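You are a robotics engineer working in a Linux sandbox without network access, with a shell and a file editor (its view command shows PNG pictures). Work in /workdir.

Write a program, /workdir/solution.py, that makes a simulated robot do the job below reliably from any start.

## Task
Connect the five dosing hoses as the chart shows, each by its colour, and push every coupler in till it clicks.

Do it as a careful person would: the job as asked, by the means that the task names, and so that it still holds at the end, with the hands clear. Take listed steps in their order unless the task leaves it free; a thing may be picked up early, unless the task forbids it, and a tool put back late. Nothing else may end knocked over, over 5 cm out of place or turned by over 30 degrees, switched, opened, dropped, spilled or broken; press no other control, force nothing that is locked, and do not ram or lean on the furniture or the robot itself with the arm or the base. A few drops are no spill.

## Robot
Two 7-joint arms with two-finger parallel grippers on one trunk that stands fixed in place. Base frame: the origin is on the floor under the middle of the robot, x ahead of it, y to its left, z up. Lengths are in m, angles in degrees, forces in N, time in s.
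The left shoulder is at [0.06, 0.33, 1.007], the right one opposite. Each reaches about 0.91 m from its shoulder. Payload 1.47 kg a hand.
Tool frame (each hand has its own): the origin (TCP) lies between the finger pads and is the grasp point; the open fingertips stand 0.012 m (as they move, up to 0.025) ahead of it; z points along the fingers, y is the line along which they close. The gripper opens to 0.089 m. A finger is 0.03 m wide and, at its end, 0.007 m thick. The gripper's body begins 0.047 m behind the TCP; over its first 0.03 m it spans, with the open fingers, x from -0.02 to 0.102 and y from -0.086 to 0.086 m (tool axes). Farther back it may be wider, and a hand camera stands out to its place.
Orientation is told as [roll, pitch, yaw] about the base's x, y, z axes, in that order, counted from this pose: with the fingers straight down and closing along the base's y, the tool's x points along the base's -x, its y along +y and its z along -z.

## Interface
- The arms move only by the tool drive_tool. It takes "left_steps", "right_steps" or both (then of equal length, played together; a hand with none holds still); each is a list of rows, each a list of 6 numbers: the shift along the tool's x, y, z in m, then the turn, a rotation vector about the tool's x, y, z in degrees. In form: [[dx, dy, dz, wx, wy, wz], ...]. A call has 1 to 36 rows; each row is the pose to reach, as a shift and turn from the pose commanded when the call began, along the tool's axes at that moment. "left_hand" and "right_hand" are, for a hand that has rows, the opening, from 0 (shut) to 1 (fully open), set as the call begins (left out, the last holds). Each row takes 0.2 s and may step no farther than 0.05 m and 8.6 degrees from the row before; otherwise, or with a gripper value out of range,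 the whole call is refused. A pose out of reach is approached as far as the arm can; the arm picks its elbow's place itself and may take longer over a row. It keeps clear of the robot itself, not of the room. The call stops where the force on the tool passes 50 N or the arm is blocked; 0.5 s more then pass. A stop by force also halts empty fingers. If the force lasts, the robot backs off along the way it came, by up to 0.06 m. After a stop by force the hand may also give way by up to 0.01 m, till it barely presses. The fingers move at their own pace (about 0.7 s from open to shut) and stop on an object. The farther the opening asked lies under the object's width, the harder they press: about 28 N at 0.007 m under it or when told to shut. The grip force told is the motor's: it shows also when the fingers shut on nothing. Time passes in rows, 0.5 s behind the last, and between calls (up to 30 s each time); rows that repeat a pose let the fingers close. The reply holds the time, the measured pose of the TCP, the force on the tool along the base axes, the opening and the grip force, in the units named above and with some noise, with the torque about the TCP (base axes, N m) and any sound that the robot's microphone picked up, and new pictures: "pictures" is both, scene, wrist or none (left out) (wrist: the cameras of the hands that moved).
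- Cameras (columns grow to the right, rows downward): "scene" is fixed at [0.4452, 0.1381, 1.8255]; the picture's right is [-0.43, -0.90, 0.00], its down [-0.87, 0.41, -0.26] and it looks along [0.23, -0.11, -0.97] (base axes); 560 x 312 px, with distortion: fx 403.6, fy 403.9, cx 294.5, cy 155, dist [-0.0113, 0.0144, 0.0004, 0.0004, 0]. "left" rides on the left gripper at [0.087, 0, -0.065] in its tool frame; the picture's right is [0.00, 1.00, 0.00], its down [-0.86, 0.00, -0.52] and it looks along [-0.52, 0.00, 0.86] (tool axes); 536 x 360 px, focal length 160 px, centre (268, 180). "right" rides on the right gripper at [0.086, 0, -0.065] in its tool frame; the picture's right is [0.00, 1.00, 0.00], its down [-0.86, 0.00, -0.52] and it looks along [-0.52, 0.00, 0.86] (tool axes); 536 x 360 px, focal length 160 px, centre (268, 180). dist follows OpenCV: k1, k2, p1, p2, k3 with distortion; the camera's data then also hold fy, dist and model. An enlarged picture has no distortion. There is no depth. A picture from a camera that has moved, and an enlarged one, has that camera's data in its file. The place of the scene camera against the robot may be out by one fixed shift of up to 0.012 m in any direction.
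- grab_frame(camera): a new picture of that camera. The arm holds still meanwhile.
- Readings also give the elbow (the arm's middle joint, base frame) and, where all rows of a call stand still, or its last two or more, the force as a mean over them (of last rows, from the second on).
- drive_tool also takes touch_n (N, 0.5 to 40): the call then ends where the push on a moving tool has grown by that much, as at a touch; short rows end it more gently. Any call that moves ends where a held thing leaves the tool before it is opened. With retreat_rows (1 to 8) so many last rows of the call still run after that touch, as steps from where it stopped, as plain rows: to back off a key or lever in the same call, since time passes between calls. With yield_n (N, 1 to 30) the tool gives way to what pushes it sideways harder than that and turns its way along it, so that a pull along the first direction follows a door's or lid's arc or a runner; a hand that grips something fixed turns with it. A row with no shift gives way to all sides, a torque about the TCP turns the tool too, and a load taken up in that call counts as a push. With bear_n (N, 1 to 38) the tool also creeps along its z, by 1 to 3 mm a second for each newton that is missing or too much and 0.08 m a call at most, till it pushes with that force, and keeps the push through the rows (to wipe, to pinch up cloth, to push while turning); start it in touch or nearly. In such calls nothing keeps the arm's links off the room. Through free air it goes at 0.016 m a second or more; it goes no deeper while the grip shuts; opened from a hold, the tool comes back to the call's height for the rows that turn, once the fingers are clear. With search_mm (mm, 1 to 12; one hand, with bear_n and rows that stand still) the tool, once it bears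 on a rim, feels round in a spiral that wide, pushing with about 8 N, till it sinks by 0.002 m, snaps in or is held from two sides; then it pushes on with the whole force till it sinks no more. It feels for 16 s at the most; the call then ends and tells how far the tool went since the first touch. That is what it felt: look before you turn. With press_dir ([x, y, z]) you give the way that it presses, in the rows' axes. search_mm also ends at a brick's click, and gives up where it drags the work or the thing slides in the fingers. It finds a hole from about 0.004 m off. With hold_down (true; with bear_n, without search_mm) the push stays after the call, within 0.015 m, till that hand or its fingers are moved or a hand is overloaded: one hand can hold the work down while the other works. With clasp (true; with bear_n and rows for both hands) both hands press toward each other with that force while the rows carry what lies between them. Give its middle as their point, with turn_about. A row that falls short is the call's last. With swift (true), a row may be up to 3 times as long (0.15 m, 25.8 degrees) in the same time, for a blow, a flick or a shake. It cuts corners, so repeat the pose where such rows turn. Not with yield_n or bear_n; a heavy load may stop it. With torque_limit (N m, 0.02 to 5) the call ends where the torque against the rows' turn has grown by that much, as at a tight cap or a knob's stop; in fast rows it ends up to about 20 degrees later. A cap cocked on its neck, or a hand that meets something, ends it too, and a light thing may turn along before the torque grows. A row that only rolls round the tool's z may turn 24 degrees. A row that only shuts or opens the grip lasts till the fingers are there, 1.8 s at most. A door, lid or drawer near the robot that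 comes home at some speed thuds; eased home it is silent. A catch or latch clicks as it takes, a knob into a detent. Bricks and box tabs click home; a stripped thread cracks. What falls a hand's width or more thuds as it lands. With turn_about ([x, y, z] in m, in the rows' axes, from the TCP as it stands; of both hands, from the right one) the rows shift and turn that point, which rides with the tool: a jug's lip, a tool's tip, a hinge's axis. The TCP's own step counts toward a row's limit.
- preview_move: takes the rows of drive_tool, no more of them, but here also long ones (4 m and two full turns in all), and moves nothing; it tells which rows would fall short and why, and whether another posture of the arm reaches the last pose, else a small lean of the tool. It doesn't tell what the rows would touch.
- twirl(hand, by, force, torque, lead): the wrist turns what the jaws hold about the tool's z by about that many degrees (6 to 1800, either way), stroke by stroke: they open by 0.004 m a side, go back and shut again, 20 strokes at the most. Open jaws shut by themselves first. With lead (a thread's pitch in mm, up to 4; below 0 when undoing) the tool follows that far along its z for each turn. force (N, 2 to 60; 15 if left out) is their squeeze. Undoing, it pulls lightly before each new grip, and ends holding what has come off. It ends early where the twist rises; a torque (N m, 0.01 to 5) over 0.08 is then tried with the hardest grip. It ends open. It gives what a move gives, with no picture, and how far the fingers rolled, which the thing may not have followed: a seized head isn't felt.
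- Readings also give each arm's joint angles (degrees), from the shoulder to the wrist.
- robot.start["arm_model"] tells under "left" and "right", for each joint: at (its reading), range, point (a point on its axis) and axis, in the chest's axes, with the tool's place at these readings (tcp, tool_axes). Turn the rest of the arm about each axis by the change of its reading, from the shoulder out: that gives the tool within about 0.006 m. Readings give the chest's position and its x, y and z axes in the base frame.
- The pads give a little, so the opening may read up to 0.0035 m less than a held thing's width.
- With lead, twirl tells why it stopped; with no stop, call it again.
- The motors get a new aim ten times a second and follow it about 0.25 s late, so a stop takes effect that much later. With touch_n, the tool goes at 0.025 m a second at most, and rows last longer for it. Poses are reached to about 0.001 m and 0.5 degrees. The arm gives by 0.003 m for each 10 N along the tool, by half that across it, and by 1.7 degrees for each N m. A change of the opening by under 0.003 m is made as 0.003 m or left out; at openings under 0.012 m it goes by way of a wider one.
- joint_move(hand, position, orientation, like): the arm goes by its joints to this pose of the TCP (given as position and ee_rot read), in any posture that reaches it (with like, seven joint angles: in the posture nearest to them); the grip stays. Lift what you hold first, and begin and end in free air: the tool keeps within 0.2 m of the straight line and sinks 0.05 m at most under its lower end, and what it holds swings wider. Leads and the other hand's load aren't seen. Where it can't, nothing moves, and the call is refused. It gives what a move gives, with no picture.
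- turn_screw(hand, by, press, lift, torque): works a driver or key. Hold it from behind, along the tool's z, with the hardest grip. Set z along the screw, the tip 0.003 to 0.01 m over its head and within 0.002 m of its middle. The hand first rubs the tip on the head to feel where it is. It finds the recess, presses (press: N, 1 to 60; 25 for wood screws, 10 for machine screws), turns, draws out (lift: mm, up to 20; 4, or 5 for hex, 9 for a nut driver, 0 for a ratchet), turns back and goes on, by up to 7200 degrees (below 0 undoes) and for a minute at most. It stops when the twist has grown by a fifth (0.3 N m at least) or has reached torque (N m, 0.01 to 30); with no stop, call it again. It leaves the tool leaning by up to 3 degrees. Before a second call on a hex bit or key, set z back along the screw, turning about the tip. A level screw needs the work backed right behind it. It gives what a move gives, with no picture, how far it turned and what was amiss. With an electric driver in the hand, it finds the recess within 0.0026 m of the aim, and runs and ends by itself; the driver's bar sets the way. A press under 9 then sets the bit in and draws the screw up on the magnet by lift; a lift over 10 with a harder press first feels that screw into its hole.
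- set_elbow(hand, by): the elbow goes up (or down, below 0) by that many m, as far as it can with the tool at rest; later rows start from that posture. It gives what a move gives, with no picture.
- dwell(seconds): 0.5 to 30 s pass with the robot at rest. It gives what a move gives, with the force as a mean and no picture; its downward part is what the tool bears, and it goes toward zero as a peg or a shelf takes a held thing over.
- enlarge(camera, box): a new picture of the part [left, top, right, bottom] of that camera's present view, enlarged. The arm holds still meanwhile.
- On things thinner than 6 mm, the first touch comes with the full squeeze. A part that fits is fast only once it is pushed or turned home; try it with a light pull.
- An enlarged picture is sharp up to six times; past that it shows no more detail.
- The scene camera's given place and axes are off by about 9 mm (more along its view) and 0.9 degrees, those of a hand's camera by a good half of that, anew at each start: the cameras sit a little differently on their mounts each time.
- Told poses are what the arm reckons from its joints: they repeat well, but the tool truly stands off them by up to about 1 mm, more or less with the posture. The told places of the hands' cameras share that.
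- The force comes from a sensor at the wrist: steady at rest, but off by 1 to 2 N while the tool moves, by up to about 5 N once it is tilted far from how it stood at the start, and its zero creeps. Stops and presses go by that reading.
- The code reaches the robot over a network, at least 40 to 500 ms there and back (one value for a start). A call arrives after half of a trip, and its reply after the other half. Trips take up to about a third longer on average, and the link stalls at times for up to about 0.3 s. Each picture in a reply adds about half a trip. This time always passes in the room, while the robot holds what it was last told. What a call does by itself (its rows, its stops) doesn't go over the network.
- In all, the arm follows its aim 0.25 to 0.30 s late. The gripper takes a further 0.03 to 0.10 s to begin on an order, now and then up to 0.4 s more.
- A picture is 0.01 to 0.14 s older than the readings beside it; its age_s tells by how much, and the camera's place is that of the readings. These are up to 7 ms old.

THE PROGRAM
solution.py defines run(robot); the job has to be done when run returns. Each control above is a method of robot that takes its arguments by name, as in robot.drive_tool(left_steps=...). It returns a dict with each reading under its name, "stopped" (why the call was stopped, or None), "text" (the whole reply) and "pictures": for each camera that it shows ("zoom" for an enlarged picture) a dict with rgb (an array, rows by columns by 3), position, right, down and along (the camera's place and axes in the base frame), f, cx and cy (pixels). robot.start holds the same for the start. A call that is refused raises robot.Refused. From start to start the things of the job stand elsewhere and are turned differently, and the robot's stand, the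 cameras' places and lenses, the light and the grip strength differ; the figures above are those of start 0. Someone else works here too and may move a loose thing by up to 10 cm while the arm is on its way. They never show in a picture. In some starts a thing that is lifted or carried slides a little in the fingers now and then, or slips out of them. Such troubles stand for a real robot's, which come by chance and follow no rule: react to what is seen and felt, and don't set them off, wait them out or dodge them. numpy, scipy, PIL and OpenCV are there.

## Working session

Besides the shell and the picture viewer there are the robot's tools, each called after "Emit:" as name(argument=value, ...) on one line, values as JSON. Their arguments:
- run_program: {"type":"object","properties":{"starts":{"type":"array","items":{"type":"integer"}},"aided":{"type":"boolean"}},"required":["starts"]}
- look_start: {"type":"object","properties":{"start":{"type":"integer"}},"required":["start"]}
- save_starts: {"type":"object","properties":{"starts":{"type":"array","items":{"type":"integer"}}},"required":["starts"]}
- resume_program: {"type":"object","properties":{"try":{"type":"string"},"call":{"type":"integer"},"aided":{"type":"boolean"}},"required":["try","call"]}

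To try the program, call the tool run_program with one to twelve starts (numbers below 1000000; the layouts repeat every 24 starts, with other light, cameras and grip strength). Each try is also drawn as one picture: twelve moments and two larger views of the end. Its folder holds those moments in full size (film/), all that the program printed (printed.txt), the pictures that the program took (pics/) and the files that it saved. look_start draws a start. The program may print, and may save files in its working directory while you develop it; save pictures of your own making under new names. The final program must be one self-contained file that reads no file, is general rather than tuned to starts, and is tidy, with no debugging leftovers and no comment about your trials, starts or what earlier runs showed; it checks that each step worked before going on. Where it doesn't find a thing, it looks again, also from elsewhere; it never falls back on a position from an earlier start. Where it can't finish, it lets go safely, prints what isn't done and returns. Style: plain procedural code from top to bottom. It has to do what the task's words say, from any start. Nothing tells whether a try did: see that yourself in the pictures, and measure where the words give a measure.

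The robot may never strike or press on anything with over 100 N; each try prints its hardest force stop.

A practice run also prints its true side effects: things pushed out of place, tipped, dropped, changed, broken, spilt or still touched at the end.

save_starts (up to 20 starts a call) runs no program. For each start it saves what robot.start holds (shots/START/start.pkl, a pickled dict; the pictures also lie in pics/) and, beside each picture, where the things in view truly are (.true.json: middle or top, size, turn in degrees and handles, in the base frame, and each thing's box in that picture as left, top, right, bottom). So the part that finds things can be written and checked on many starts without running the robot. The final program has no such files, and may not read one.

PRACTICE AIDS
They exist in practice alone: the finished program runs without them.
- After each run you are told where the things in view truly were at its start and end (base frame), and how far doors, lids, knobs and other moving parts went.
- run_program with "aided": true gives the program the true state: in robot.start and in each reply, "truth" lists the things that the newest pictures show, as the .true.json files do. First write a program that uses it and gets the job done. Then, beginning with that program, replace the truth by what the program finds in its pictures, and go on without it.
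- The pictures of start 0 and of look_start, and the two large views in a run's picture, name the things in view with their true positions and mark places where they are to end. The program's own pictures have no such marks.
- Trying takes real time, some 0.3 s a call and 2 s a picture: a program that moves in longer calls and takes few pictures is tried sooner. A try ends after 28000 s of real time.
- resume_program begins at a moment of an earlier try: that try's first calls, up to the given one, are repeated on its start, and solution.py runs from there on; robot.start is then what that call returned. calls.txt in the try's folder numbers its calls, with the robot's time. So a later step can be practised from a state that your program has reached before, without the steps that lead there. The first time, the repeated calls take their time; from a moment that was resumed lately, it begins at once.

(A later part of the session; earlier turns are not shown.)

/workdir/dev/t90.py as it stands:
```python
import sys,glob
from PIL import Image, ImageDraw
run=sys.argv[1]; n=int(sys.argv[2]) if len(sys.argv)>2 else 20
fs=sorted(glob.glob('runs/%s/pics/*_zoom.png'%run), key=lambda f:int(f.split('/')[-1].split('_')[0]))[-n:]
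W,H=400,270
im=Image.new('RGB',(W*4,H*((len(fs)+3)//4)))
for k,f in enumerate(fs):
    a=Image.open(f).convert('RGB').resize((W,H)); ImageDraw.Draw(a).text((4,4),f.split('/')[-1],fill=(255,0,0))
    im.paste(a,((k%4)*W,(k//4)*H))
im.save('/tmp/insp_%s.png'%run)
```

View /tmp/insp_043_start3009.png

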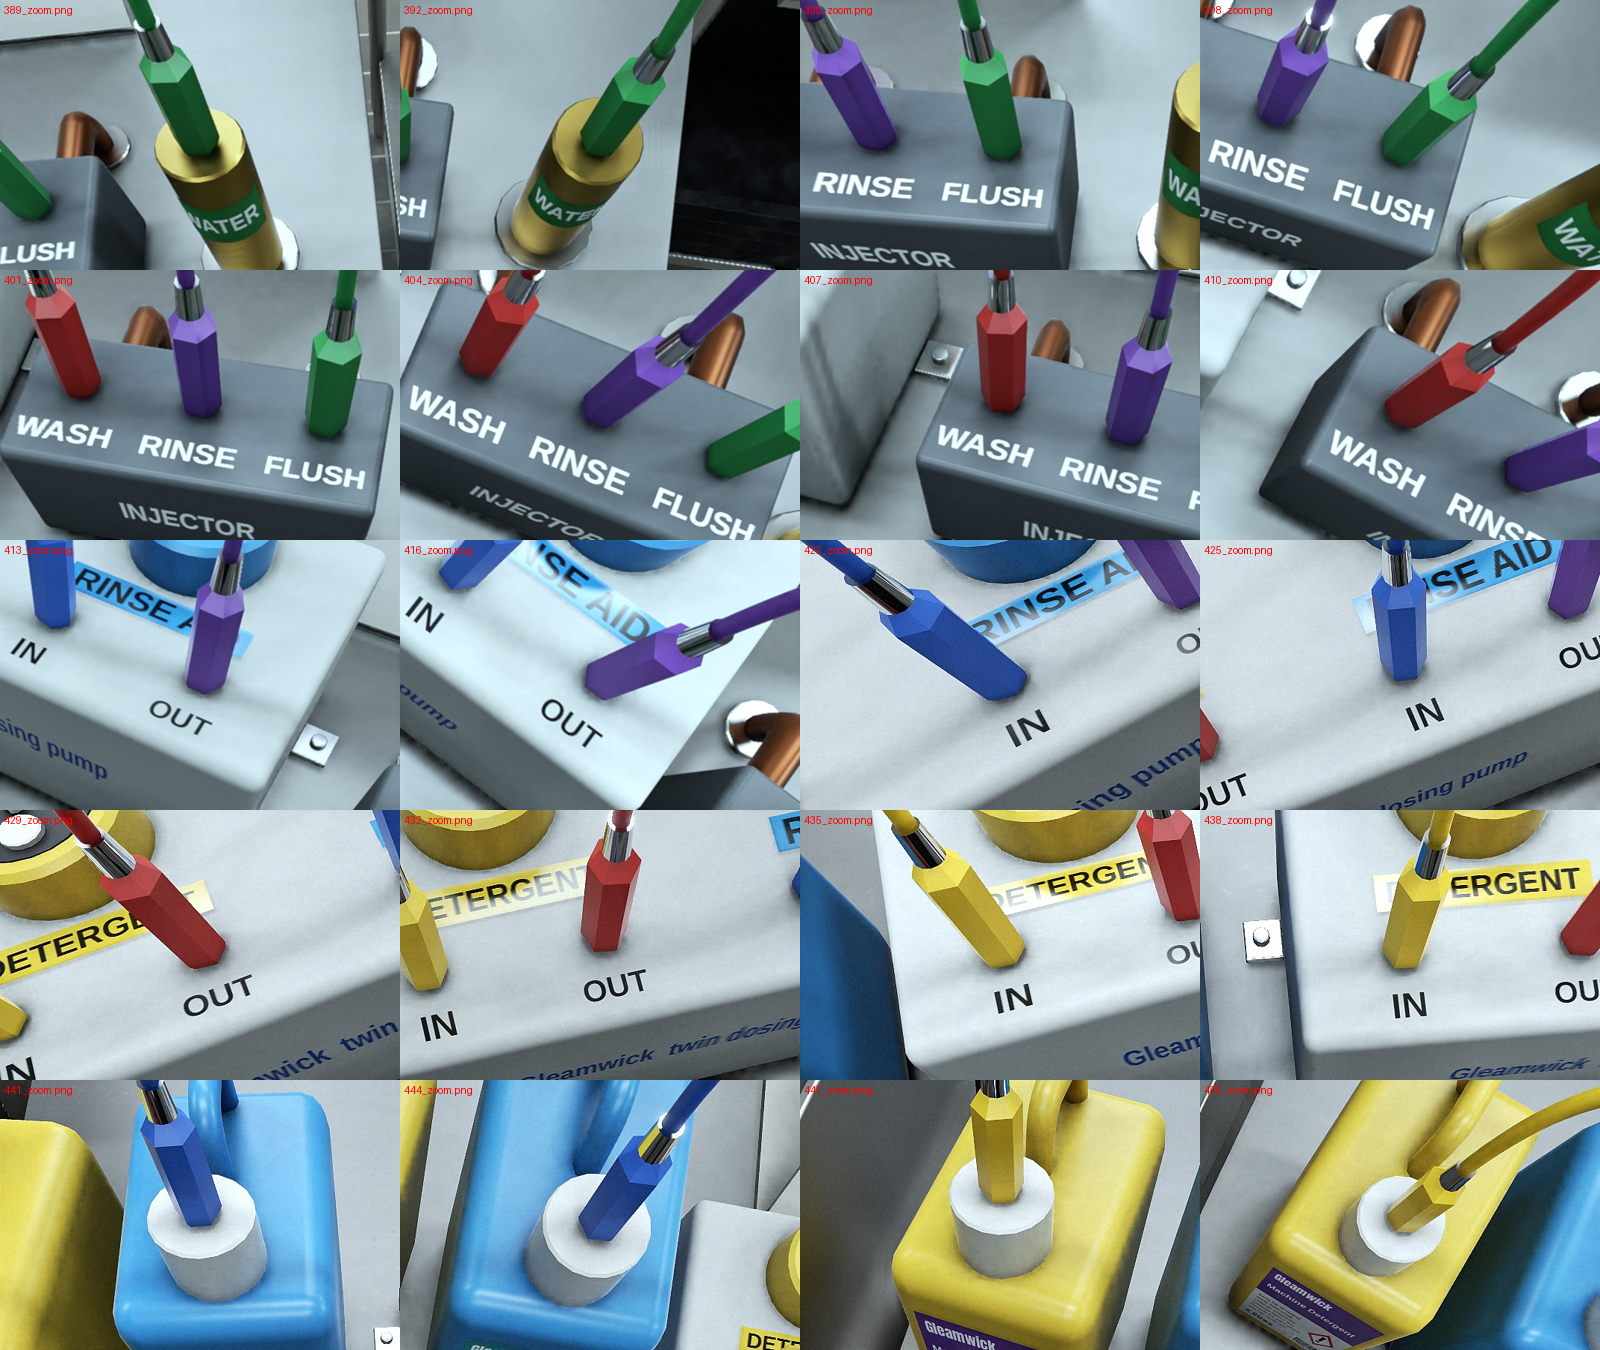

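View /tmp/insp_043_start3011.png

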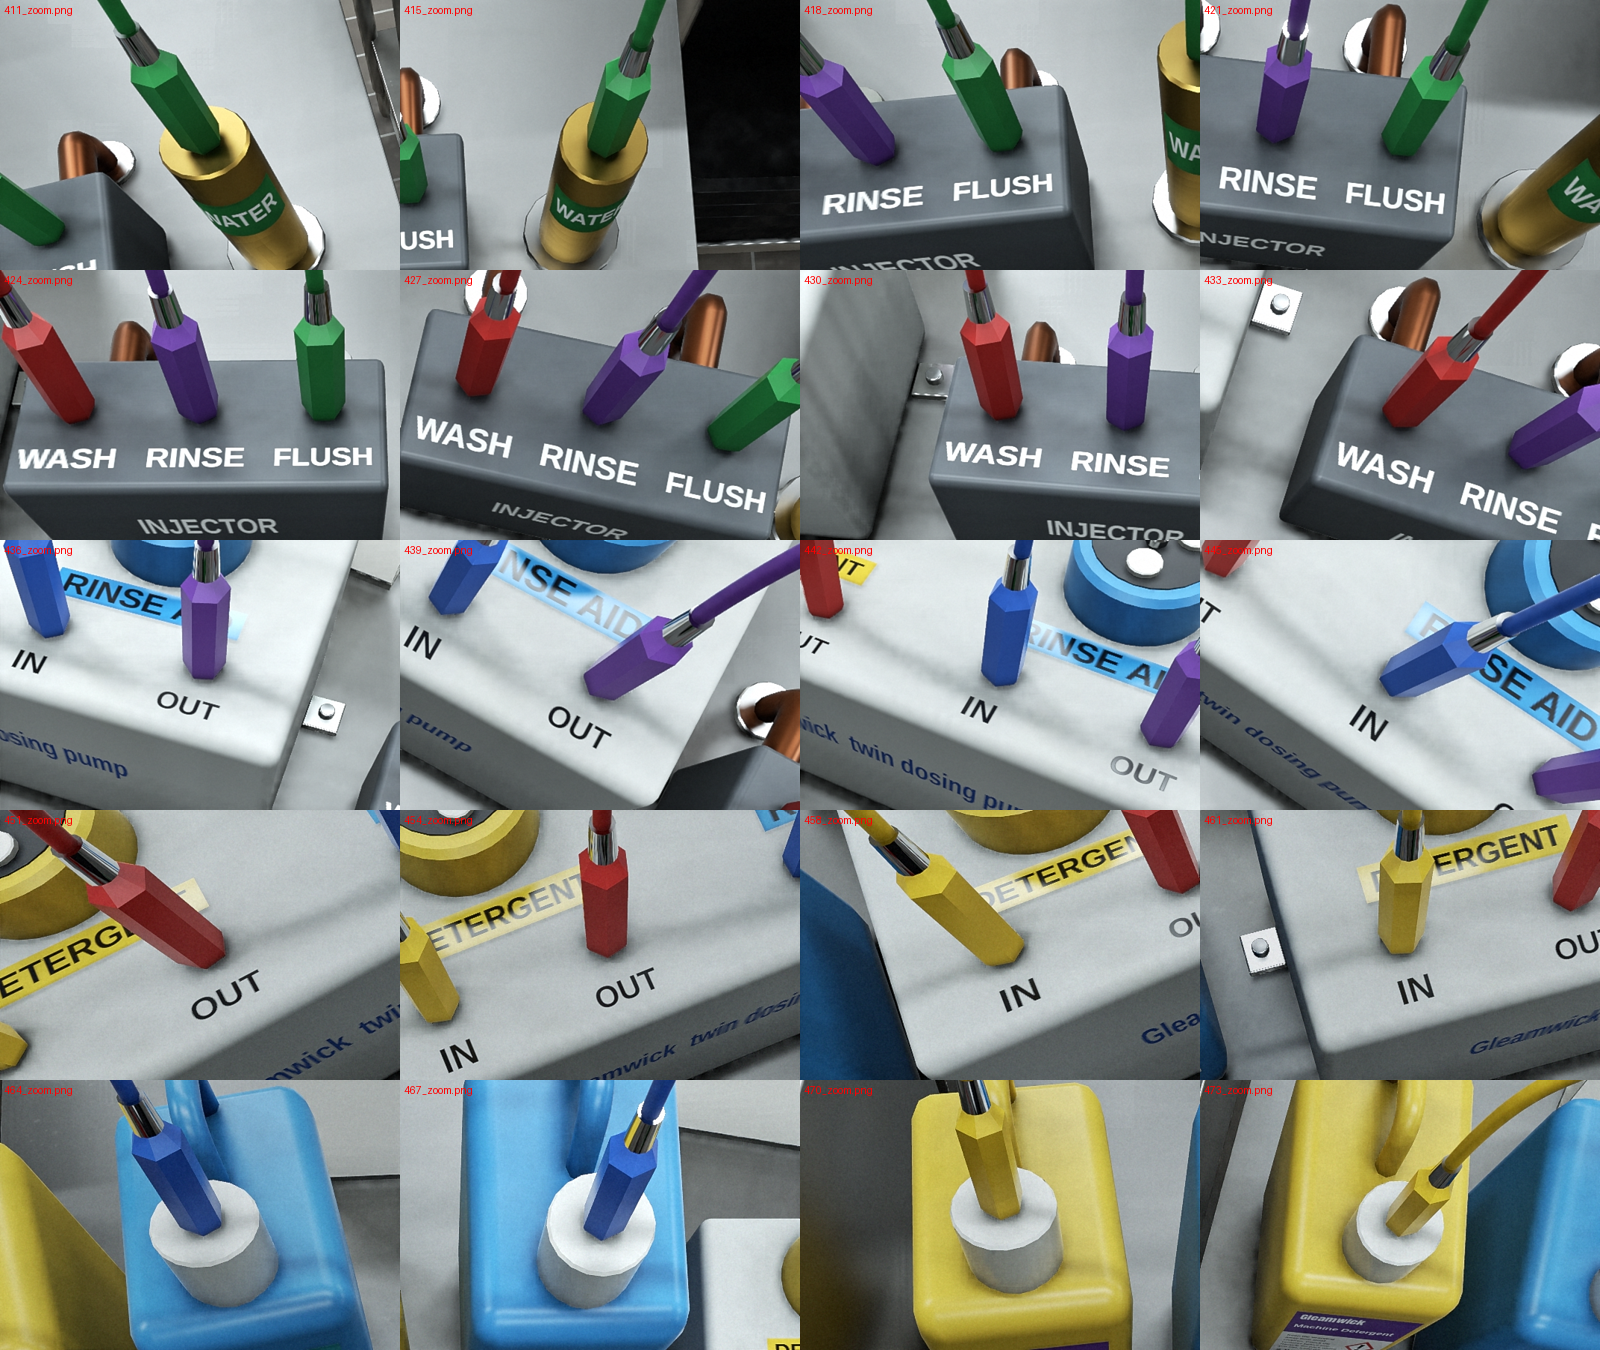

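View /tmp/insp_043_start3006.png

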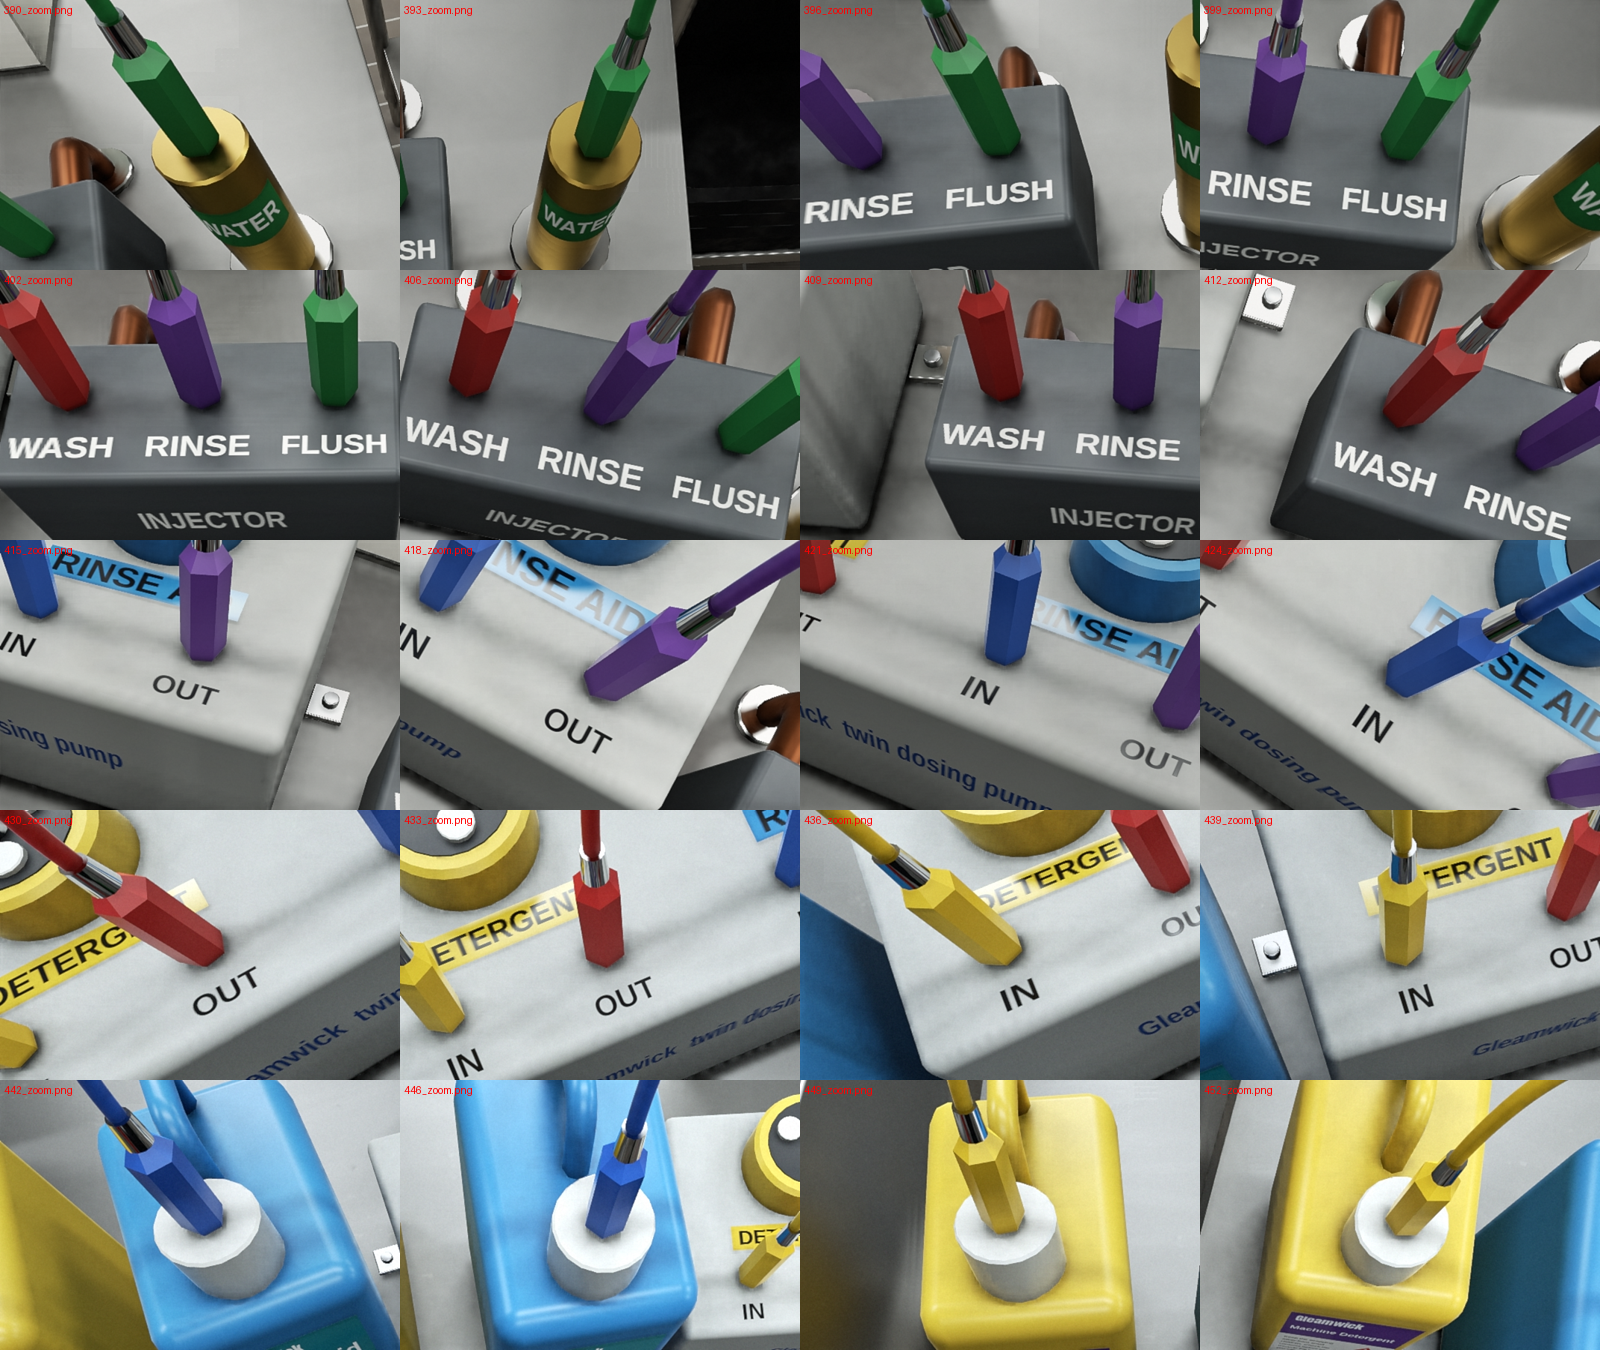

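Emit:
run_program(starts=[3012,3013,3014,3015,3016,3017,3018,3019,3020,3021,3022,3023])

```text
start 3012: the program ran to its end; ended at 626 s after 393 calls; force stops 0; side effects: none; picture: runs/044_start3012/film.png
truly, at the start (base frame, m): blue dosing hose middle [0.607, 0.037, 0.744]; blue coupler middle [0.611, 0.3, 0.748], turned -31.0 degrees; blue coupler middle [0.601, -0.226, 0.748], turned -28.0 degrees; green dosing hose middle [0.654, -0.164, 0.744]; green coupler middle [0.663, -0.016, 0.748], turned -31.0 degrees; green coupler middle [0.643, -0.312, 0.748], turned -16.0 degrees; red dosing hose middle [0.575, -0.11, 0.744]; red coupler middle [0.577, 0.103, 0.748], turned 3.0 degrees; red coupler middle [0.572, -0.323, 0.748], turned -1.0 degrees; yellow dosing hose middle [0.644, 0.333, 0.744]; yellow coupler middle [0.638, 0.566, 0.748], turned 15.0 degrees; yellow coupler middle [0.651, 0.1, 0.748], turned 31.0 degrees; purple dosing hose middle [0.574, 0.379, 0.744]; purple coupler middle [0.58, 0.552, 0.748], turned -19.0 degrees; purple coupler middle [0.569, 0.206, 0.748], turned -18.0 degrees
truly, at the end (base frame, m): blue dosing hose middle [0.738, 0.192, 0.98]; blue coupler middle [0.738, 0.36, 0.909], turned -1.0 degrees; blue coupler middle [0.726, 0.066, 0.823], turned 105.0 degrees; green dosing hose middle [0.734, -0.266, 0.891]; green coupler middle [0.73, -0.228, 0.798], turned 34.0 degrees; green coupler middle [0.73, -0.315, 0.823], turned -180.0 degrees; red dosing hose middle [0.73, 0.009, 0.899]; red coupler middle [0.726, 0.154, 0.823], turned -34.0 degrees; red coupler middle [0.73, -0.122, 0.798], turned 129.0 degrees; yellow dosing hose middle [0.747, 0.34, 0.967]; yellow coupler middle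 [0.757, 0.488, 0.909], turned 8.0 degrees; yellow coupler middle [0.727, 0.226, 0.823], turned 142.0 degrees; purple dosing hose middle [0.732, -0.096, 0.896]; purple coupler middle [0.726, -0.006, 0.823], turned 32.0 degrees; purple coupler middle [0.73, -0.175, 0.798], turned -156.0 degrees
truly, parts that move: cutlery polisher stop button slides from 0 (shut) to 4 (open) mm: -0 at the start, -0 to -0 on the way, -0 at the end
All five hoses are connected.

start 3013: the program ran to its end; ended at 716 s after 465 calls; force stops 0; side effects: none; picture: runs/044_start3013/film.png
truly, at the start (base frame, m): blue dosing hose middle [0.613, 0.01, 0.744]; blue coupler middle [0.613, 0.273, 0.748], turned -34.0 degrees; blue coupler middle [0.613, -0.253, 0.748], turned -31.0 degrees; green dosing hose middle [0.671, -0.294, 0.744]; green coupler middle [0.658, -0.146, 0.748], turned -22.0 degrees; green coupler middle [0.683, -0.441, 0.748], turned -7.0 degrees; red dosing hose middle [0.569, -0.226, 0.744]; red coupler middle [0.561, -0.014, 0.748], turned 5.0 degrees; red coupler middle [0.576, -0.439, 0.748], turned 2.0 degrees; yellow dosing hose middle [0.64, 0.204, 0.744]; yellow coupler middle [0.621, 0.436, 0.748], turned 18.0 degrees; yellow coupler middle [0.66, -0.029, 0.748], turned 34.0 degrees; purple dosing hose middle [0.583, 0.288, 0.744]; purple coupler middle [0.583, 0.461, 0.748], turned -17.0 degrees; purple coupler middle [0.582, 0.115, 0.748], turned -16.0 degrees; rinse aid jerrycan middle [0.754, 0.261, 0.823], turned -89.0 degrees
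truly, at the end (base frame, m): blue dosing hose middle [0.724, 0.088, 0.979]; blue coupler middle [0.713, 0.26, 0.909], turned -12.0 degrees; green dosing hose middle [0.734, -0.366, 0.891]; green coupler middle [0.73, -0.328, 0.798], turned 29.0 degrees; green coupler middle [0.73, -0.416, 0.823], turned -154.0 degrees; red dosing hose middle [0.729, -0.091, 0.899]; red coupler middle [0.726, 0.053, 0.823], turned -14.0 degrees; red coupler middle [0.73, -0.222, 0.798], turned 115.0 degrees; yellow dosing hose middle [0.744, 0.249, 0.964]; yellow coupler middle [0.759, 0.402, 0.909], turned 5.0 degrees; yellow coupler middle [0.726, 0.126, 0.823], turned 121.0 degrees; purple dosing hose middle [0.736, -0.196, 0.896]; purple coupler middle [0.727, -0.106, 0.823], turned 22.0 degrees; purple coupler middle [0.73, -0.275, 0.798], turned -145.0 degrees
truly, parts that move: cutlery polisher stop button slides from 0 (shut) to 4 (open) mm: -0 at the start, -0 to -0 on the way, -0 at the end; cutlery polisher start button slides from 0 (shut) to 4 (open) mm: -0 at the start, -0 to -0 on the way, -0 at the end
blue hose: the blue coupler has slid in the fingers
All five hoses are connected.

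start 3014: the program ran to its end; ended at 770 s after 418 calls; force stops 0; side effects: none; picture: runs/044_start3014/film.png
truly, at the start (base frame, m): blue dosing hose middle [0.619, -0.158, 0.744]; blue coupler middle [0.619, 0.105, 0.748], turned -30.0 degrees; blue coupler middle [0.618, -0.421, 0.748], turned -27.0 degrees; green dosing hose middle [0.648, -0.372, 0.744]; green coupler middle [0.662, -0.225, 0.748], turned -33.0 degrees; green coupler middle [0.634, -0.52, 0.748], turned -18.0 degrees; red dosing hose middle [0.576, -0.301, 0.744]; red coupler middle [0.571, -0.088, 0.748], turned 5.0 degrees; red coupler middle [0.582, -0.514, 0.748], turned 1.0 degrees; yellow dosing hose middle [0.645, 0.104, 0.744]; yellow coupler middle [0.652, 0.337, 0.748], turned 12.0 degrees; yellow coupler middle [0.639, -0.129, 0.748], turned 28.0 degrees; purple dosing hose middle [0.586, 0.17, 0.744]; purple coupler middle [0.593, 0.343, 0.748], turned -19.0 degrees; purple coupler middle [0.578, -0.003, 0.748], turned -18.0 degrees
truly, at the end (base frame, m): blue dosing hose middle [0.73, -0.002, 0.979]; blue coupler middle [0.715, 0.17, 0.909], turned -11.0 degrees; blue coupler middle [0.726, -0.134, 0.823], turned 160.0 degrees; green dosing hose middle [0.735, -0.466, 0.891]; green coupler middle [0.73, -0.428, 0.798], turned 27.0 degrees; green coupler middle [0.73, -0.515, 0.823], turned 170.0 degrees; red dosing hose middle [0.729, -0.19, 0.899]; red coupler middle [0.726, -0.046, 0.823], turned 12.0 degrees; red coupler middle [0.73, -0.322, 0.798], turned 91.0 degrees; yellow dosing hose middle [0.737, 0.142, 0.967]; yellow coupler middle [0.74, 0.293, 0.909], turned -26.0 degrees; yellow coupler middle [0.727, 0.026, 0.823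], turned 146.0 degrees; purple dosing hose middle [0.735, -0.294, 0.895]; purple coupler middle [0.726, -0.206, 0.823], turned 63.0 degrees; purple coupler middle [0.73, -0.375, 0.798], turned -167.0 degrees; cutlery polisher lid middle [0.754, 0.658, 0.889], turned to -0.0 degrees (shut 0.0, open 97.0)
truly, parts that move: cutlery polisher stop button slides from 0 (shut) to 4 (open) mm: -0 at the start, -0 to -0 on the way, -0 at the end; cutlery polisher lid turns from 0 (shut) to 97 (open) degrees: -0 at the start, -0 to -0 on the way, -0 at the end
All five hoses are connected.

start 3015: the program ran to its end; ended at 723 s after 422 calls; force stops 0; side effects: none; picture: runs/044_start3015/film.png
truly, at the start (base frame, m): blue dosing hose middle [0.613, -0.104, 0.744]; blue coupler middle [0.617, 0.16, 0.748], turned -30.0 degrees; blue coupler middle [0.608, -0.366, 0.748], turned -28.0 degrees; green dosing hose middle [0.661, -0.396, 0.744]; green coupler middle [0.645, -0.249, 0.748], turned -21.0 degrees; green coupler middle [0.676, -0.543, 0.748], turned -6.0 degrees; red dosing hose middle [0.589, -0.318, 0.744]; red coupler middle [0.588, -0.105, 0.748], turned 3.0 degrees; red coupler middle [0.59, -0.531, 0.748], turned 0.0 degrees; yellow dosing hose middle [0.644, 0.108, 0.744]; yellow coupler middle [0.642, 0.341, 0.748], turned 14.0 degrees; yellow coupler middle [0.646, -0.125, 0.748], turned 30.0 degrees; purple dosing hose middle [0.582, 0.185, 0.744]; purple coupler middle [0.601, 0.357, 0.748], turned -23.0 degrees; purple coupler middle [0.563, 0.013, 0.748], turned -22.0 degrees
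truly, at the end (base frame, m): blue dosing hose middle [0.727, -0.012, 0.982]; blue coupler middle [0.709, 0.153, 0.909], turned -36.0 degrees; blue coupler middle [0.726, -0.134, 0.823], turned 172.0 degrees; green dosing hose middle [0.733, -0.466, 0.891]; green coupler middle [0.73, -0.428, 0.798], turned 25.0 degrees; green coupler middle [0.73, -0.516, 0.823], turned -151.0 degrees; red dosing hose middle [0.733, -0.19, 0.899]; red coupler middle [0.726, -0.046, 0.823], turned 15.0 degrees; red coupler middle [0.73, -0.322, 0.798], turned 90.0 degrees; yellow dosing hose middle [0.727, 0.148, 0.965]; yellow coupler middle [0.719, 0.301, 0.909], turned 0.0 degrees; yellow coupler middle [0.726, 0.026, 0.823], turned 157.0 degrees; purple dosing hose middle [0.731, -0.296, 0.895]; purple coupler middle [0.726, -0.206, 0.823], turned 43.0 degrees; purple coupler middle [0.73, -0.375, 0.798], turned -179.0 degrees; cutlery polisher stop button middle [0.564, 0.52, 0.77], slid to -0.0 (shut 0.0, open 0.004)
truly, parts that move: cutlery polisher stop button slides from 0 (shut) to 4 (open) mm: -0 at the start, -0 to -0 on the way, -0 at the end
All five hoses are connected.

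start 3016: the program ran to its end; ended at 663 s after 416 calls; force stops 0; side effects: none; picture: runs/044_start3016/film.png
truly, at the start (base frame, m): blue dosing hose middle [0.6, 0.037, 0.744]; blue coupler middle [0.599, 0.301, 0.748], turned -30.0 degrees; blue coupler middle [0.599, -0.225, 0.748], turned -27.0 degrees; green dosing hose middle [0.668, -0.243, 0.744]; green coupler middle [0.651, -0.096, 0.748], turned -21.0 degrees; green coupler middle [0.684, -0.39, 0.748], turned -6.0 degrees; red dosing hose middle [0.579, -0.224, 0.744]; red coupler middle [0.581, -0.011, 0.748], turned 3.0 degrees; red coupler middle [0.578, -0.437, 0.748], turned -1.0 degrees; yellow dosing hose middle [0.623, 0.233, 0.744]; yellow coupler middle [0.617, 0.466, 0.748], turned 15.0 degrees; yellow coupler middle [0.629, 0.0, 0.748], turned 31.0 degrees; purple dosing hose middle [0.569, 0.286, 0.744]; purple coupler middle [0.577, 0.459, 0.748], turned -19.0 degrees; purple coupler middle [0.563, 0.113, 0.748], turned -18.0 degrees; rinse aid jerrycan middle [0.767, 0.275, 0.823], turned -90.0 degrees
truly, at the end (base frame, m): blue dosing hose middle [0.737, 0.089, 0.974]; blue coupler middle [0.725, 0.275, 0.909], turned -6.0 degrees; blue coupler middle [0.726, -0.034, 0.823], turned 139.0 degrees; green dosing hose middle [0.736, -0.366, 0.891]; green coupler middle [0.73, -0.328, 0.798], turned 30.0 degrees; green coupler middle [0.73, -0.416, 0.823], turned 177.0 degrees; red dosing hose middle [0.733, -0.091, 0.899]; red coupler middle [0.726, 0.053, 0.823], turned -10.0 degrees; red coupler middle [0.73, -0.222, 0.798], turned 119.0 degrees; yellow dosing hose middle [0.732, 0.249, 0.964]; yellow coupler middle [0.72, 0.403, 0.909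], turned -15.0 degrees; yellow coupler middle [0.726, 0.126, 0.823], turned 168.0 degrees; purple dosing hose middle [0.732, -0.196, 0.896]; purple coupler middle [0.726, -0.106, 0.823], turned 45.0 degrees; purple coupler middle [0.73, -0.275, 0.798], turned 180.0 degrees; cutlery polisher stop button middle [0.564, 0.62, 0.77], slid to -0.0 (shut 0.0, open 0.004)
truly, parts that move: cutlery polisher stop button slides from 0 (shut) to 4 (open) mm: -0 at the start, -0 to -0 on the way, -0 at the end; cutlery polisher start button slides from 0 (shut) to 4 (open) mm: -0 at the start, -0 to -0 on the way, -0 at the end
blue hose: the right arm met something: stopped (right hand): the held thing left the tool; the commanded pose is now the measured one
All five hoses are connected.

start 3017: the program ran to its end; ended at 918 s after 613 calls; force stops 0; side effects: none; picture: runs/044_start3017/film.png
truly, at the start (base frame, m): blue dosing hose middle [0.62, 0.054, 0.744]; blue coupler middle [0.649, 0.314, 0.753], turned 3.0 degrees; blue coupler middle [0.617, -0.208, 0.748], turned 178.0 degrees; green dosing hose middle [0.645, -0.221, 0.744]; green coupler middle [0.643, -0.073, 0.748], turned -25.0 degrees; green coupler middle [0.646, -0.369, 0.748], turned -12.0 degrees; red dosing hose middle [0.56, -0.166, 0.744]; red coupler middle [0.562, 0.047, 0.748], turned 3.0 degrees; red coupler middle [0.559, -0.379, 0.748], turned -1.0 degrees; yellow dosing hose middle [0.657, 0.276, 0.744]; yellow coupler middle [0.66, 0.509, 0.748], turned 13.0 degrees; yellow coupler middle [0.659, 0.043, 0.748], turned 59.0 degrees; purple dosing hose middle [0.587, 0.324, 0.744]; purple coupler middle [0.612, 0.495, 0.748], turned -1.0 degrees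; purple coupler middle [0.578, 0.152, 0.748], turned 31.0 degrees; rinse aid jerrycan middle [0.744, 0.316, 0.823], turned -94.0 degrees
truly, at the end (base frame, m): blue dosing hose middle [0.733, 0.166, 0.977]; blue coupler middle [0.703, 0.319, 0.909], turned 90.0 degrees; blue coupler middle [0.726, 0.016, 0.823], turned 166.0 degrees; green dosing hose middle [0.734, -0.315, 0.891]; green coupler middle [0.73, -0.278, 0.798], turned 33.0 degrees; green coupler middle [0.73, -0.365, 0.823], turned -155.0 degrees; red dosing hose middle [0.729, -0.041, 0.9]; red coupler middle [0.726, 0.103, 0.823], turned -15.0 degrees; red coupler middle [0.73, -0.172, 0.798], turned 120.0 degrees; yellow dosing hose middle [0.763, 0.299, 0.964]; yellow coupler middle [0.773, 0.442, 0.909], turned 93.0 degrees; yellow coupler middle [0.726, 0.176, 0.823], turned -150.0 degrees; purple dosing hose middle [0.736, -0.145, 0.895]; purple coupler middle [0.726, -0.056, 0.823], turned 45.0 degrees; purple coupler middle [0.73, -0.225, 0.798], turned -146.0 degrees
truly, parts that move: cutlery polisher stop button slides from 0 (shut) to 4 (open) mm: -0 at the start, -0 to -0 on the way, -0 at the end; cutlery polisher lid turns from 0 (shut) to 97 (open) degrees: -0 at the start, -0 to -0 on the way, -0 at the end; cutlery polisher start button slides from 0 (shut) to 4 (open) mm: -0 at the start, -0 to -0 on the way, -0 at the end
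yellow hose: the fingers met something beside it
blue hose: the fingers missed it
blue hose: the fingers have no room at the blue coupler
All five hoses are connected.

start 3018: the program ran to its end; ended at 662 s after 461 calls; force stops 0; side effects: none; picture: runs/044_start3018/film.png
truly, at the start (base frame, m): blue dosing hose middle [0.617, 0.032, 0.744]; blue coupler middle [0.619, 0.295, 0.748], turned -30.0 degrees; blue coupler middle [0.613, -0.231, 0.748], turned -28.0 degrees; green dosing hose middle [0.653, -0.211, 0.744]; green coupler middle [0.644, -0.063, 0.748], turned -24.0 degrees; green coupler middle [0.66, -0.359, 0.748], turned -9.0 degrees; red dosing hose middle [0.568, -0.181, 0.744]; red coupler middle [0.578, 0.032, 0.748], turned 1.0 degrees; red coupler middle [0.559, -0.394, 0.748], turned -3.0 degrees; yellow dosing hose middle [0.651, 0.24, 0.744]; yellow coupler middle [0.644, 0.473, 0.748], turned 15.0 degrees; yellow coupler middle [0.658, 0.007, 0.748], turned 31.0 degrees; purple dosing hose middle [0.567, 0.299, 0.744]; purple coupler middle [0.569, 0.472, 0.748], turned -17.0 degrees; purple coupler middle [0.567, 0.126, 0.748], turned -16.0 degrees; rinse aid jerrycan middle [0.744, 0.29, 0.823], turned -85.0 degrees
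truly, at the end (base frame, m): blue dosing hose middle [0.725, 0.127, 0.984]; blue coupler middle [0.703, 0.287, 0.909], turned -28.0 degrees; blue coupler middle [0.726, 0.016, 0.823], turned 131.0 degrees; green dosing hose middle [0.733, -0.315, 0.891]; green coupler middle [0.73, -0.278, 0.798], turned 21.0 degrees; green coupler middle [0.73, -0.366, 0.823], turned -150.0 degrees; red dosing hose middle [0.731, -0.041, 0.899]; red coupler middle [0.726, 0.104, 0.823], turned -19.0 degrees; red coupler middle [0.73, -0.172, 0.798], turned 111.0 degrees; yellow dosing hose middle [0.732, 0.293, 0.967]; yellow coupler middle [0.725, 0.443, 0.909], turned 4.0 degrees; yellow coupler middle [0.726, 0.176, 0.823], turned 174.0 degrees; purple dosing hose middle [0.73, -0.146, 0.895]; purple coupler middle [0.726, -0.056, 0.823], turned 46.0 degrees; purple coupler middle [0.73, -0.225, 0.798], turned -179.0 degrees
truly, parts that move: cutlery polisher stop button slides from 0 (shut) to 4 (open) mm: -0 at the start, -0 to -0 on the way, -0 at the end
purple hose: the purple coupler has slid in the fingers
All five hoses are connected.

start 3019: the program ran to its end; ended at 710 s after 403 calls; force stops 0; side effects: none; picture: runs/044_start3019/film.png
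truly, at the start (base frame, m): blue dosing hose middle [0.613, -0.006, 0.744]; blue coupler middle [0.602, 0.257, 0.748], turned -27.0 degrees; blue coupler middle [0.623, -0.268, 0.748], turned -25.0 degrees; green dosing hose middle [0.659, -0.297, 0.744]; green coupler middle [0.641, -0.151, 0.748], turned -20.0 degrees; green coupler middle [0.676, -0.444, 0.748], turned -5.0 degrees; red dosing hose middle [0.6, -0.221, 0.744]; red coupler middle [0.584, -0.008, 0.748], turned 8.0 degrees; red coupler middle [0.616, -0.433, 0.748], turned 4.0 degrees; yellow dosing hose middle [0.645, 0.216, 0.744]; yellow coupler middle [0.639, 0.449, 0.748], turned 15.0 degrees; yellow coupler middle [0.652, -0.017, 0.748], turned 31.0 degrees; purple dosing hose middle [0.562, 0.281, 0.744]; purple coupler middle [0.556, 0.454, 0.748], turned -15.0 degrees; purple coupler middle [0.567, 0.108, 0.748], turned -14.0 degrees; rinse aid jerrycan middle [0.75, 0.258, 0.823], turned -89.0 degrees
truly, at the end (base frame, m): blue dosing hose middle [0.73, 0.091, 0.981]; blue coupler middle [0.708, 0.256, 0.909], turned -6.0 degrees; blue coupler middle [0.727, -0.034, 0.823], turned 170.0 degrees; green dosing hose middle [0.733, -0.365, 0.891]; green coupler middle [0.73, -0.328, 0.798], turned 30.0 degrees; green coupler middle [0.73, -0.415, 0.823], turned -157.0 degrees; red dosing hose middle [0.734, -0.09, 0.899]; red coupler middle [0.726, 0.054, 0.823], turned -16.0 degrees; red coupler middle [0.73, -0.222, 0.798], turned 155.0 degrees; yellow dosing hose middle [0.751, 0.245, 0.965]; yellow coupler middle [0.764, 0.397, 0.909], turned 5.0 degrees; yellow coupler middle [0.727, 0.126, 0.823], turned 153.0 degrees; purple dosing hose middle [0.732, -0.196, 0.895]; purple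 coupler middle [0.726, -0.106, 0.823], turned 45.0 degrees; purple coupler middle [0.73, -0.275, 0.798], turned -178.0 degrees
truly, parts that move: cutlery polisher stop button slides from 0 (shut) to 4 (open) mm: -0 at the start, -0 to -0 on the way, -0 at the end
All five hoses are connected.

start 3020: the program ran to its end; ended at 773 s after 439 calls; force stops 0; side effects: none; picture: runs/044_start3020/film.png
truly, at the start (base frame, m): blue dosing hose middle [0.669, -0.003, 0.744]; blue coupler middle [0.667, 0.26, 0.748], turned -29.0 degrees; blue coupler middle [0.671, -0.266, 0.748], turned -27.0 degrees; green dosing hose middle [0.662, -0.305, 0.744]; green coupler middle [0.647, -0.157, 0.748], turned -22.0 degrees; green coupler middle [0.676, -0.452, 0.748], turned -7.0 degrees; red dosing hose middle [0.584, -0.262, 0.744]; red coupler middle [0.579, -0.049, 0.748], turned 5.0 degrees; red coupler middle [0.589, -0.475, 0.748], turned 1.0 degrees; yellow dosing hose middle [0.64, 0.154, 0.744]; yellow coupler middle [0.645, 0.386, 0.748], turned 12.0 degrees; yellow coupler middle [0.635, -0.08, 0.748], turned 28.0 degrees; purple dosing hose middle [0.559, 0.236, 0.744]; purple coupler middle [0.556, 0.409, 0.748], turned -16.0 degrees; purple coupler middle [0.562, 0.063, 0.748], turned -15.0 degrees; rinse aid jerrycan middle [0.782, 0.224, 0.823], turned -91.0 degrees
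truly, at the end (base frame, m): blue dosing hose middle [0.744, 0.05, 0.977]; blue coupler middle [0.741, 0.224, 0.909], turned -4.0 degrees; blue coupler middle [0.726, -0.084, 0.823], turned 133.0 degrees; green dosing hose middle [0.735, -0.416, 0.891]; green coupler middle [0.73, -0.378, 0.798], turned 26.0 degrees; green coupler middle [0.73, -0.466, 0.823], turned 176.0 degrees; red dosing hose middle [0.732, -0.141, 0.899]; red coupler middle [0.726, 0.004, 0.823], turned -15.0 degrees; red coupler middle [0.73, -0.272, 0.798], turned 117.0 degrees; yellow dosing hose middle [0.746, 0.195, 0.965]; yellow coupler middle [0.766, 0.348, 0.909], turned -2.0 degrees; yellow coupler middle [0.726, 0.076, 0.823], turned 133.0 degrees; purple dosing hose middle [0.731, -0.247, 0.896]; purple coupler middle [0.726, -0.156, 0.823], turned 39.0 degrees; purple coupler middle [0.73, -0.325, 0.798], turned -179.0 degrees; cutlery polisher stop button middle [0.564, 0.57, 0.77], slid to -0.0 (shut 0.0, open 0.004)
truly, parts that move: cutlery polisher stop button slides from 0 (shut) to 4 (open) mm: -0 at the start, -0 to -0 on the way, -0 at the end
All five hoses are connected.

start 3021: the program ran to its end; ended at 700 s after 427 calls; force stops 0; side effects: none; picture: runs/044_start3021/film.png
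truly, at the start (base frame, m): blue dosing hose middle [0.617, -0.082, 0.744]; blue coupler middle [0.614, 0.181, 0.748], turned -29.0 degrees; blue coupler middle [0.619, -0.345, 0.748], turned -26.0 degrees; green dosing hose middle [0.672, -0.358, 0.744]; green coupler middle [0.65, -0.212, 0.748], turned 28.0 degrees; green coupler middle [0.693, -0.505, 0.748], turned 16.0 degrees; red dosing hose middle [0.572, -0.312, 0.744]; red coupler middle [0.586, -0.1, 0.748], turned 0.0 degrees; red coupler middle [0.558, -0.525, 0.748], turned -4.0 degrees; yellow dosing hose middle [0.643, 0.118, 0.744]; yellow coupler middle [0.635, 0.35, 0.748], turned 15.0 degrees; yellow coupler middle [0.652, -0.115, 0.748], turned 31.0 degrees; purple dosing hose middle [0.586, 0.177, 0.744]; purple coupler middle [0.597, 0.35, 0.748], turned -20.0 degrees; purple coupler middle [0.575, 0.005, 0.748], turned -20.0 degrees
truly, at the end (base frame, m): blue dosing hose middle [0.73, -0.008, 0.98]; blue coupler middle [0.719, 0.16, 0.909], turned -10.0 degrees; blue coupler middle [0.726, -0.134, 0.823], turned 159.0 degrees; green dosing hose middle [0.732, -0.466, 0.891]; green coupler middle [0.73, -0.428, 0.798], turned 85.0 degrees; red dosing hose middle [0.729, -0.191, 0.899]; red coupler middle [0.726, -0.046, 0.823], turned -11.0 degrees; red coupler middle [0.73, -0.322, 0.798], turned 116.0 degrees; yellow dosing hose middle [0.756, 0.145, 0.965]; yellow coupler middle [0.776, 0.296, 0.909], turned -1.0 degrees; yellow coupler middle [0.727, 0.026, 0.823], turned 150.0 degrees; purple dosing hose middle [0.736, -0.296, 0.895]; purple coupler middle [0.726, -0.206, 0.823], turned 41.0 degrees; purple coupler middle [0.73, -0.375, 0.798], turned -177.0 degrees; cutlery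 polisher lid middle [0.754, 0.658, 0.889], turned to -0.0 degrees (shut 0.0, open 97.0)
truly, parts that move: cutlery polisher stop button slides from 0 (shut) to 4 (open) mm: -0 at the start, -0 to -0 on the way, -0 at the end; cutlery polisher lid turns from 0 (shut) to 97 (open) degrees: -0 at the start, -0 to -0 on the way, -0 at the end
green hose: the coupler did not come up with the fingers
All five hoses are connected.

start 3022: the program ran to its end; ended at 628 s after 406 calls; force stops 0; side effects: none; picture: runs/044_start3022/film.png
truly, at the start (base frame, m): blue dosing hose middle [0.606, 0.044, 0.744]; blue coupler middle [0.607, 0.307, 0.748], turned -30.0 degrees; blue coupler middle [0.605, -0.219, 0.748], turned -27.0 degrees; green dosing hose middle [0.669, -0.276, 0.744]; green coupler middle [0.652, -0.129, 0.748], turned -21.0 degrees; green coupler middle [0.684, -0.424, 0.748], turned -6.0 degrees; red dosing hose middle [0.579, -0.211, 0.744]; red coupler middle [0.576, 0.002, 0.748], turned 4.0 degrees; red coupler middle [0.582, -0.424, 0.748], turned 1.0 degrees; yellow dosing hose middle [0.662, 0.196, 0.744]; yellow coupler middle [0.672, 0.428, 0.748], turned 10.0 degrees; yellow coupler middle [0.652, -0.037, 0.748], turned 24.0 degrees; purple dosing hose middle [0.592, 0.257, 0.744]; purple coupler middle [0.605, 0.429, 0.748], turned -21.0 degrees; purple coupler middle [0.58, 0.084, 0.748], turned -20.0 degrees
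truly, at the end (base frame, m): blue dosing hose middle [0.737, 0.087, 0.982]; blue coupler middle [0.741, 0.251, 0.909], turned -5.0 degrees; blue coupler middle [0.726, -0.034, 0.823], turned 152.0 degrees; green dosing hose middle [0.735, -0.366, 0.891]; green coupler middle [0.73, -0.328, 0.798], turned 23.0 degrees; green coupler middle [0.73, -0.415, 0.823], turned -167.0 degrees; red dosing hose middle [0.728, -0.091, 0.899]; red coupler middle [0.726, 0.054, 0.823], turned -16.0 degrees; red coupler middle [0.73, -0.222, 0.798], turned 108.0 degrees; yellow dosing hose middle [0.752, 0.24, 0.966]; yellow coupler middle [0.772, 0.39, 0.909], turned -3.0 degrees; yellow coupler middle [0.726, 0.126, 0.823], turned 131.0 degrees; purple dosing hose middle [0.734, -0.196, 0.895]; purple coupler middle [0.726, -0.106, 0.823], turned 46.0 degrees; purple coupler middle [0.73, -0.275, 0.798], turned -179.0 degrees
truly, parts that move: cutlery polisher stop button slides from 0 (shut) to 4 (open) mm: -0 at the start, -0 to -0 on the way, -0 at the end
All five hoses are connected.

start 3023: the program ran to its end; ended at 703 s after 430 calls; force stops 0; side effects: none; picture: runs/044_start3023/film.png
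truly, at the start (base frame, m): blue dosing hose middle [0.672, -0.019, 0.744]; blue coupler middle [0.662, 0.244, 0.748], turned -28.0 degrees; blue coupler middle [0.68, -0.282, 0.748], turned -25.0 degrees; green dosing hose middle [0.662, -0.298, 0.744]; green coupler middle [0.645, -0.151, 0.748], turned -21.0 degrees; green coupler middle [0.677, -0.445, 0.748], turned -6.0 degrees; red dosing hose middle [0.57, -0.252, 0.744]; red coupler middle [0.564, -0.039, 0.748], turned 5.0 degrees; red coupler middle [0.575, -0.465, 0.748], turned 1.0 degrees; yellow dosing hose middle [0.631, 0.18, 0.744]; yellow coupler middle [0.615, 0.413, 0.748], turned 17.0 degrees; yellow coupler middle [0.648, -0.052, 0.748], turned 33.0 degrees; purple dosing hose middle [0.564, 0.221, 0.744]; purple coupler middle [0.567, 0.394, 0.748], turned -18.0 degrees; purple coupler middle [0.56, 0.048, 0.748], turned -17.0 degrees; detergent jerrycan middle [0.755, 0.35, 0.823], turned -97.0 degrees
truly, at the end (base frame, m): blue dosing hose middle [0.753, 0.033, 0.983]; blue coupler middle [0.766, 0.194, 0.909], turned -11.0 degrees; blue coupler middle [0.727, -0.084, 0.823], turned 165.0 degrees; green dosing hose middle [0.736, -0.416, 0.891]; green coupler middle [0.731, -0.378, 0.798], turned 24.0 degrees; green coupler middle [0.73, -0.466, 0.823], turned 172.0 degrees; red dosing hose middle [0.733, -0.141, 0.899]; red coupler middle [0.726, 0.004, 0.823], turned -23.0 degrees; red coupler middle [0.73, -0.272, 0.798], turned 120.0 degrees; yellow dosing hose middle [0.726, 0.2, 0.965]; yellow coupler middle [0.714, 0.355, 0.909], turned -30.0 degrees; yellow coupler middle [0.727, 0.076, 0.823], turned -165.0 degrees; purple dosing hose middle [0.732, -0.246, 0.896];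 purple coupler middle [0.726, -0.156, 0.823], turned 41.0 degrees; purple coupler middle [0.73, -0.325, 0.798], turned -180.0 degrees; cutlery polisher stop button middle [0.564, 0.57, 0.77], slid to -0.0 (shut 0.0, open 0.004)
truly, parts that move: cutlery polisher stop button slides from 0 (shut) to 4 (open) mm: -0 at the start, -0 to -0 on the way, -0 at the end
All five hoses are connected.
```

```bash
cd /workdir && for r in 044_start3013 044_start3021; do python3 dev/t90.py $r 20; done; cmp solution.py dev/final_043.py && echo same; for d in runs/043_* runs/044_*; do n=$(grep -ci "thud" $d/calls.txt); echo "$d thuds:$n $(grep -v 'All five' $d/printed.txt | tr '\n' '|' | cut -c1-200)"; done; grep -i -n "left the tool" runs/043_*/calls.txt runs/044_*/calls.txt | cut -c1-260; head -5 runs/044_start3016/calls.txt | cut -c1-200
```

```text
same
runs/043_start3000 thuds:0 
runs/043_start3001 thuds:0 
runs/043_start3002 thuds:0 
runs/043_start3003 thuds:0 
runs/043_start3004 thuds:0 yellow hose: the fingers met something beside it|yellow hose: the coupler did not come up with the fingers|yellow hose: the fingers have no room at the yellow coupler|
runs/043_start3005 thuds:0 
runs/043_start3006 thuds:0 
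runs/043_start3007 thuds:0 yellow hose: the left hand met something: stopped in row 4 (left hand): the held thing left the tool; the commanded pose is now the measured one|
runs/043_start3008 thuds:0 blue hose: the fingers met something beside it|
runs/043_start3009 thuds:0 
runs/043_start3010 thuds:0 yellow hose: the yellow coupler has slid in the fingers|
runs/043_start3011 thuds:0 
runs/044_start3012 thuds:0 
runs/044_start3013 thuds:0 blue hose: the blue coupler has slid in the fingers|
runs/044_start3014 thuds:0 
runs/044_start3015 thuds:0 
runs/044_start3016 thuds:0 blue hose: the right arm met something: stopped (right hand): the held thing left the tool; the commanded pose is now the measured one|
runs/044_start3017 thuds:0 yellow hose: the fingers met something beside it|blue hose: the fingers missed it|blue hose: the fingers have no room at the blue coupler|
runs/044_start3018 thuds:0 purple hose: the purple coupler has slid in the fingers|
runs/044_start3019 thuds:0 
runs/044_start3020 thuds:0 
runs/044_start3021 thuds:0 green hose: the coupler did not come up with the fingers|
runs/044_start3022 thuds:0 
runs/044_start3023 thuds:0 
1 3.8 s joint_move
2 5.9 s joint_move
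3 6.1 s grab_frame
4 10.7 s joint_move
5 10.9 s grab_frame
```

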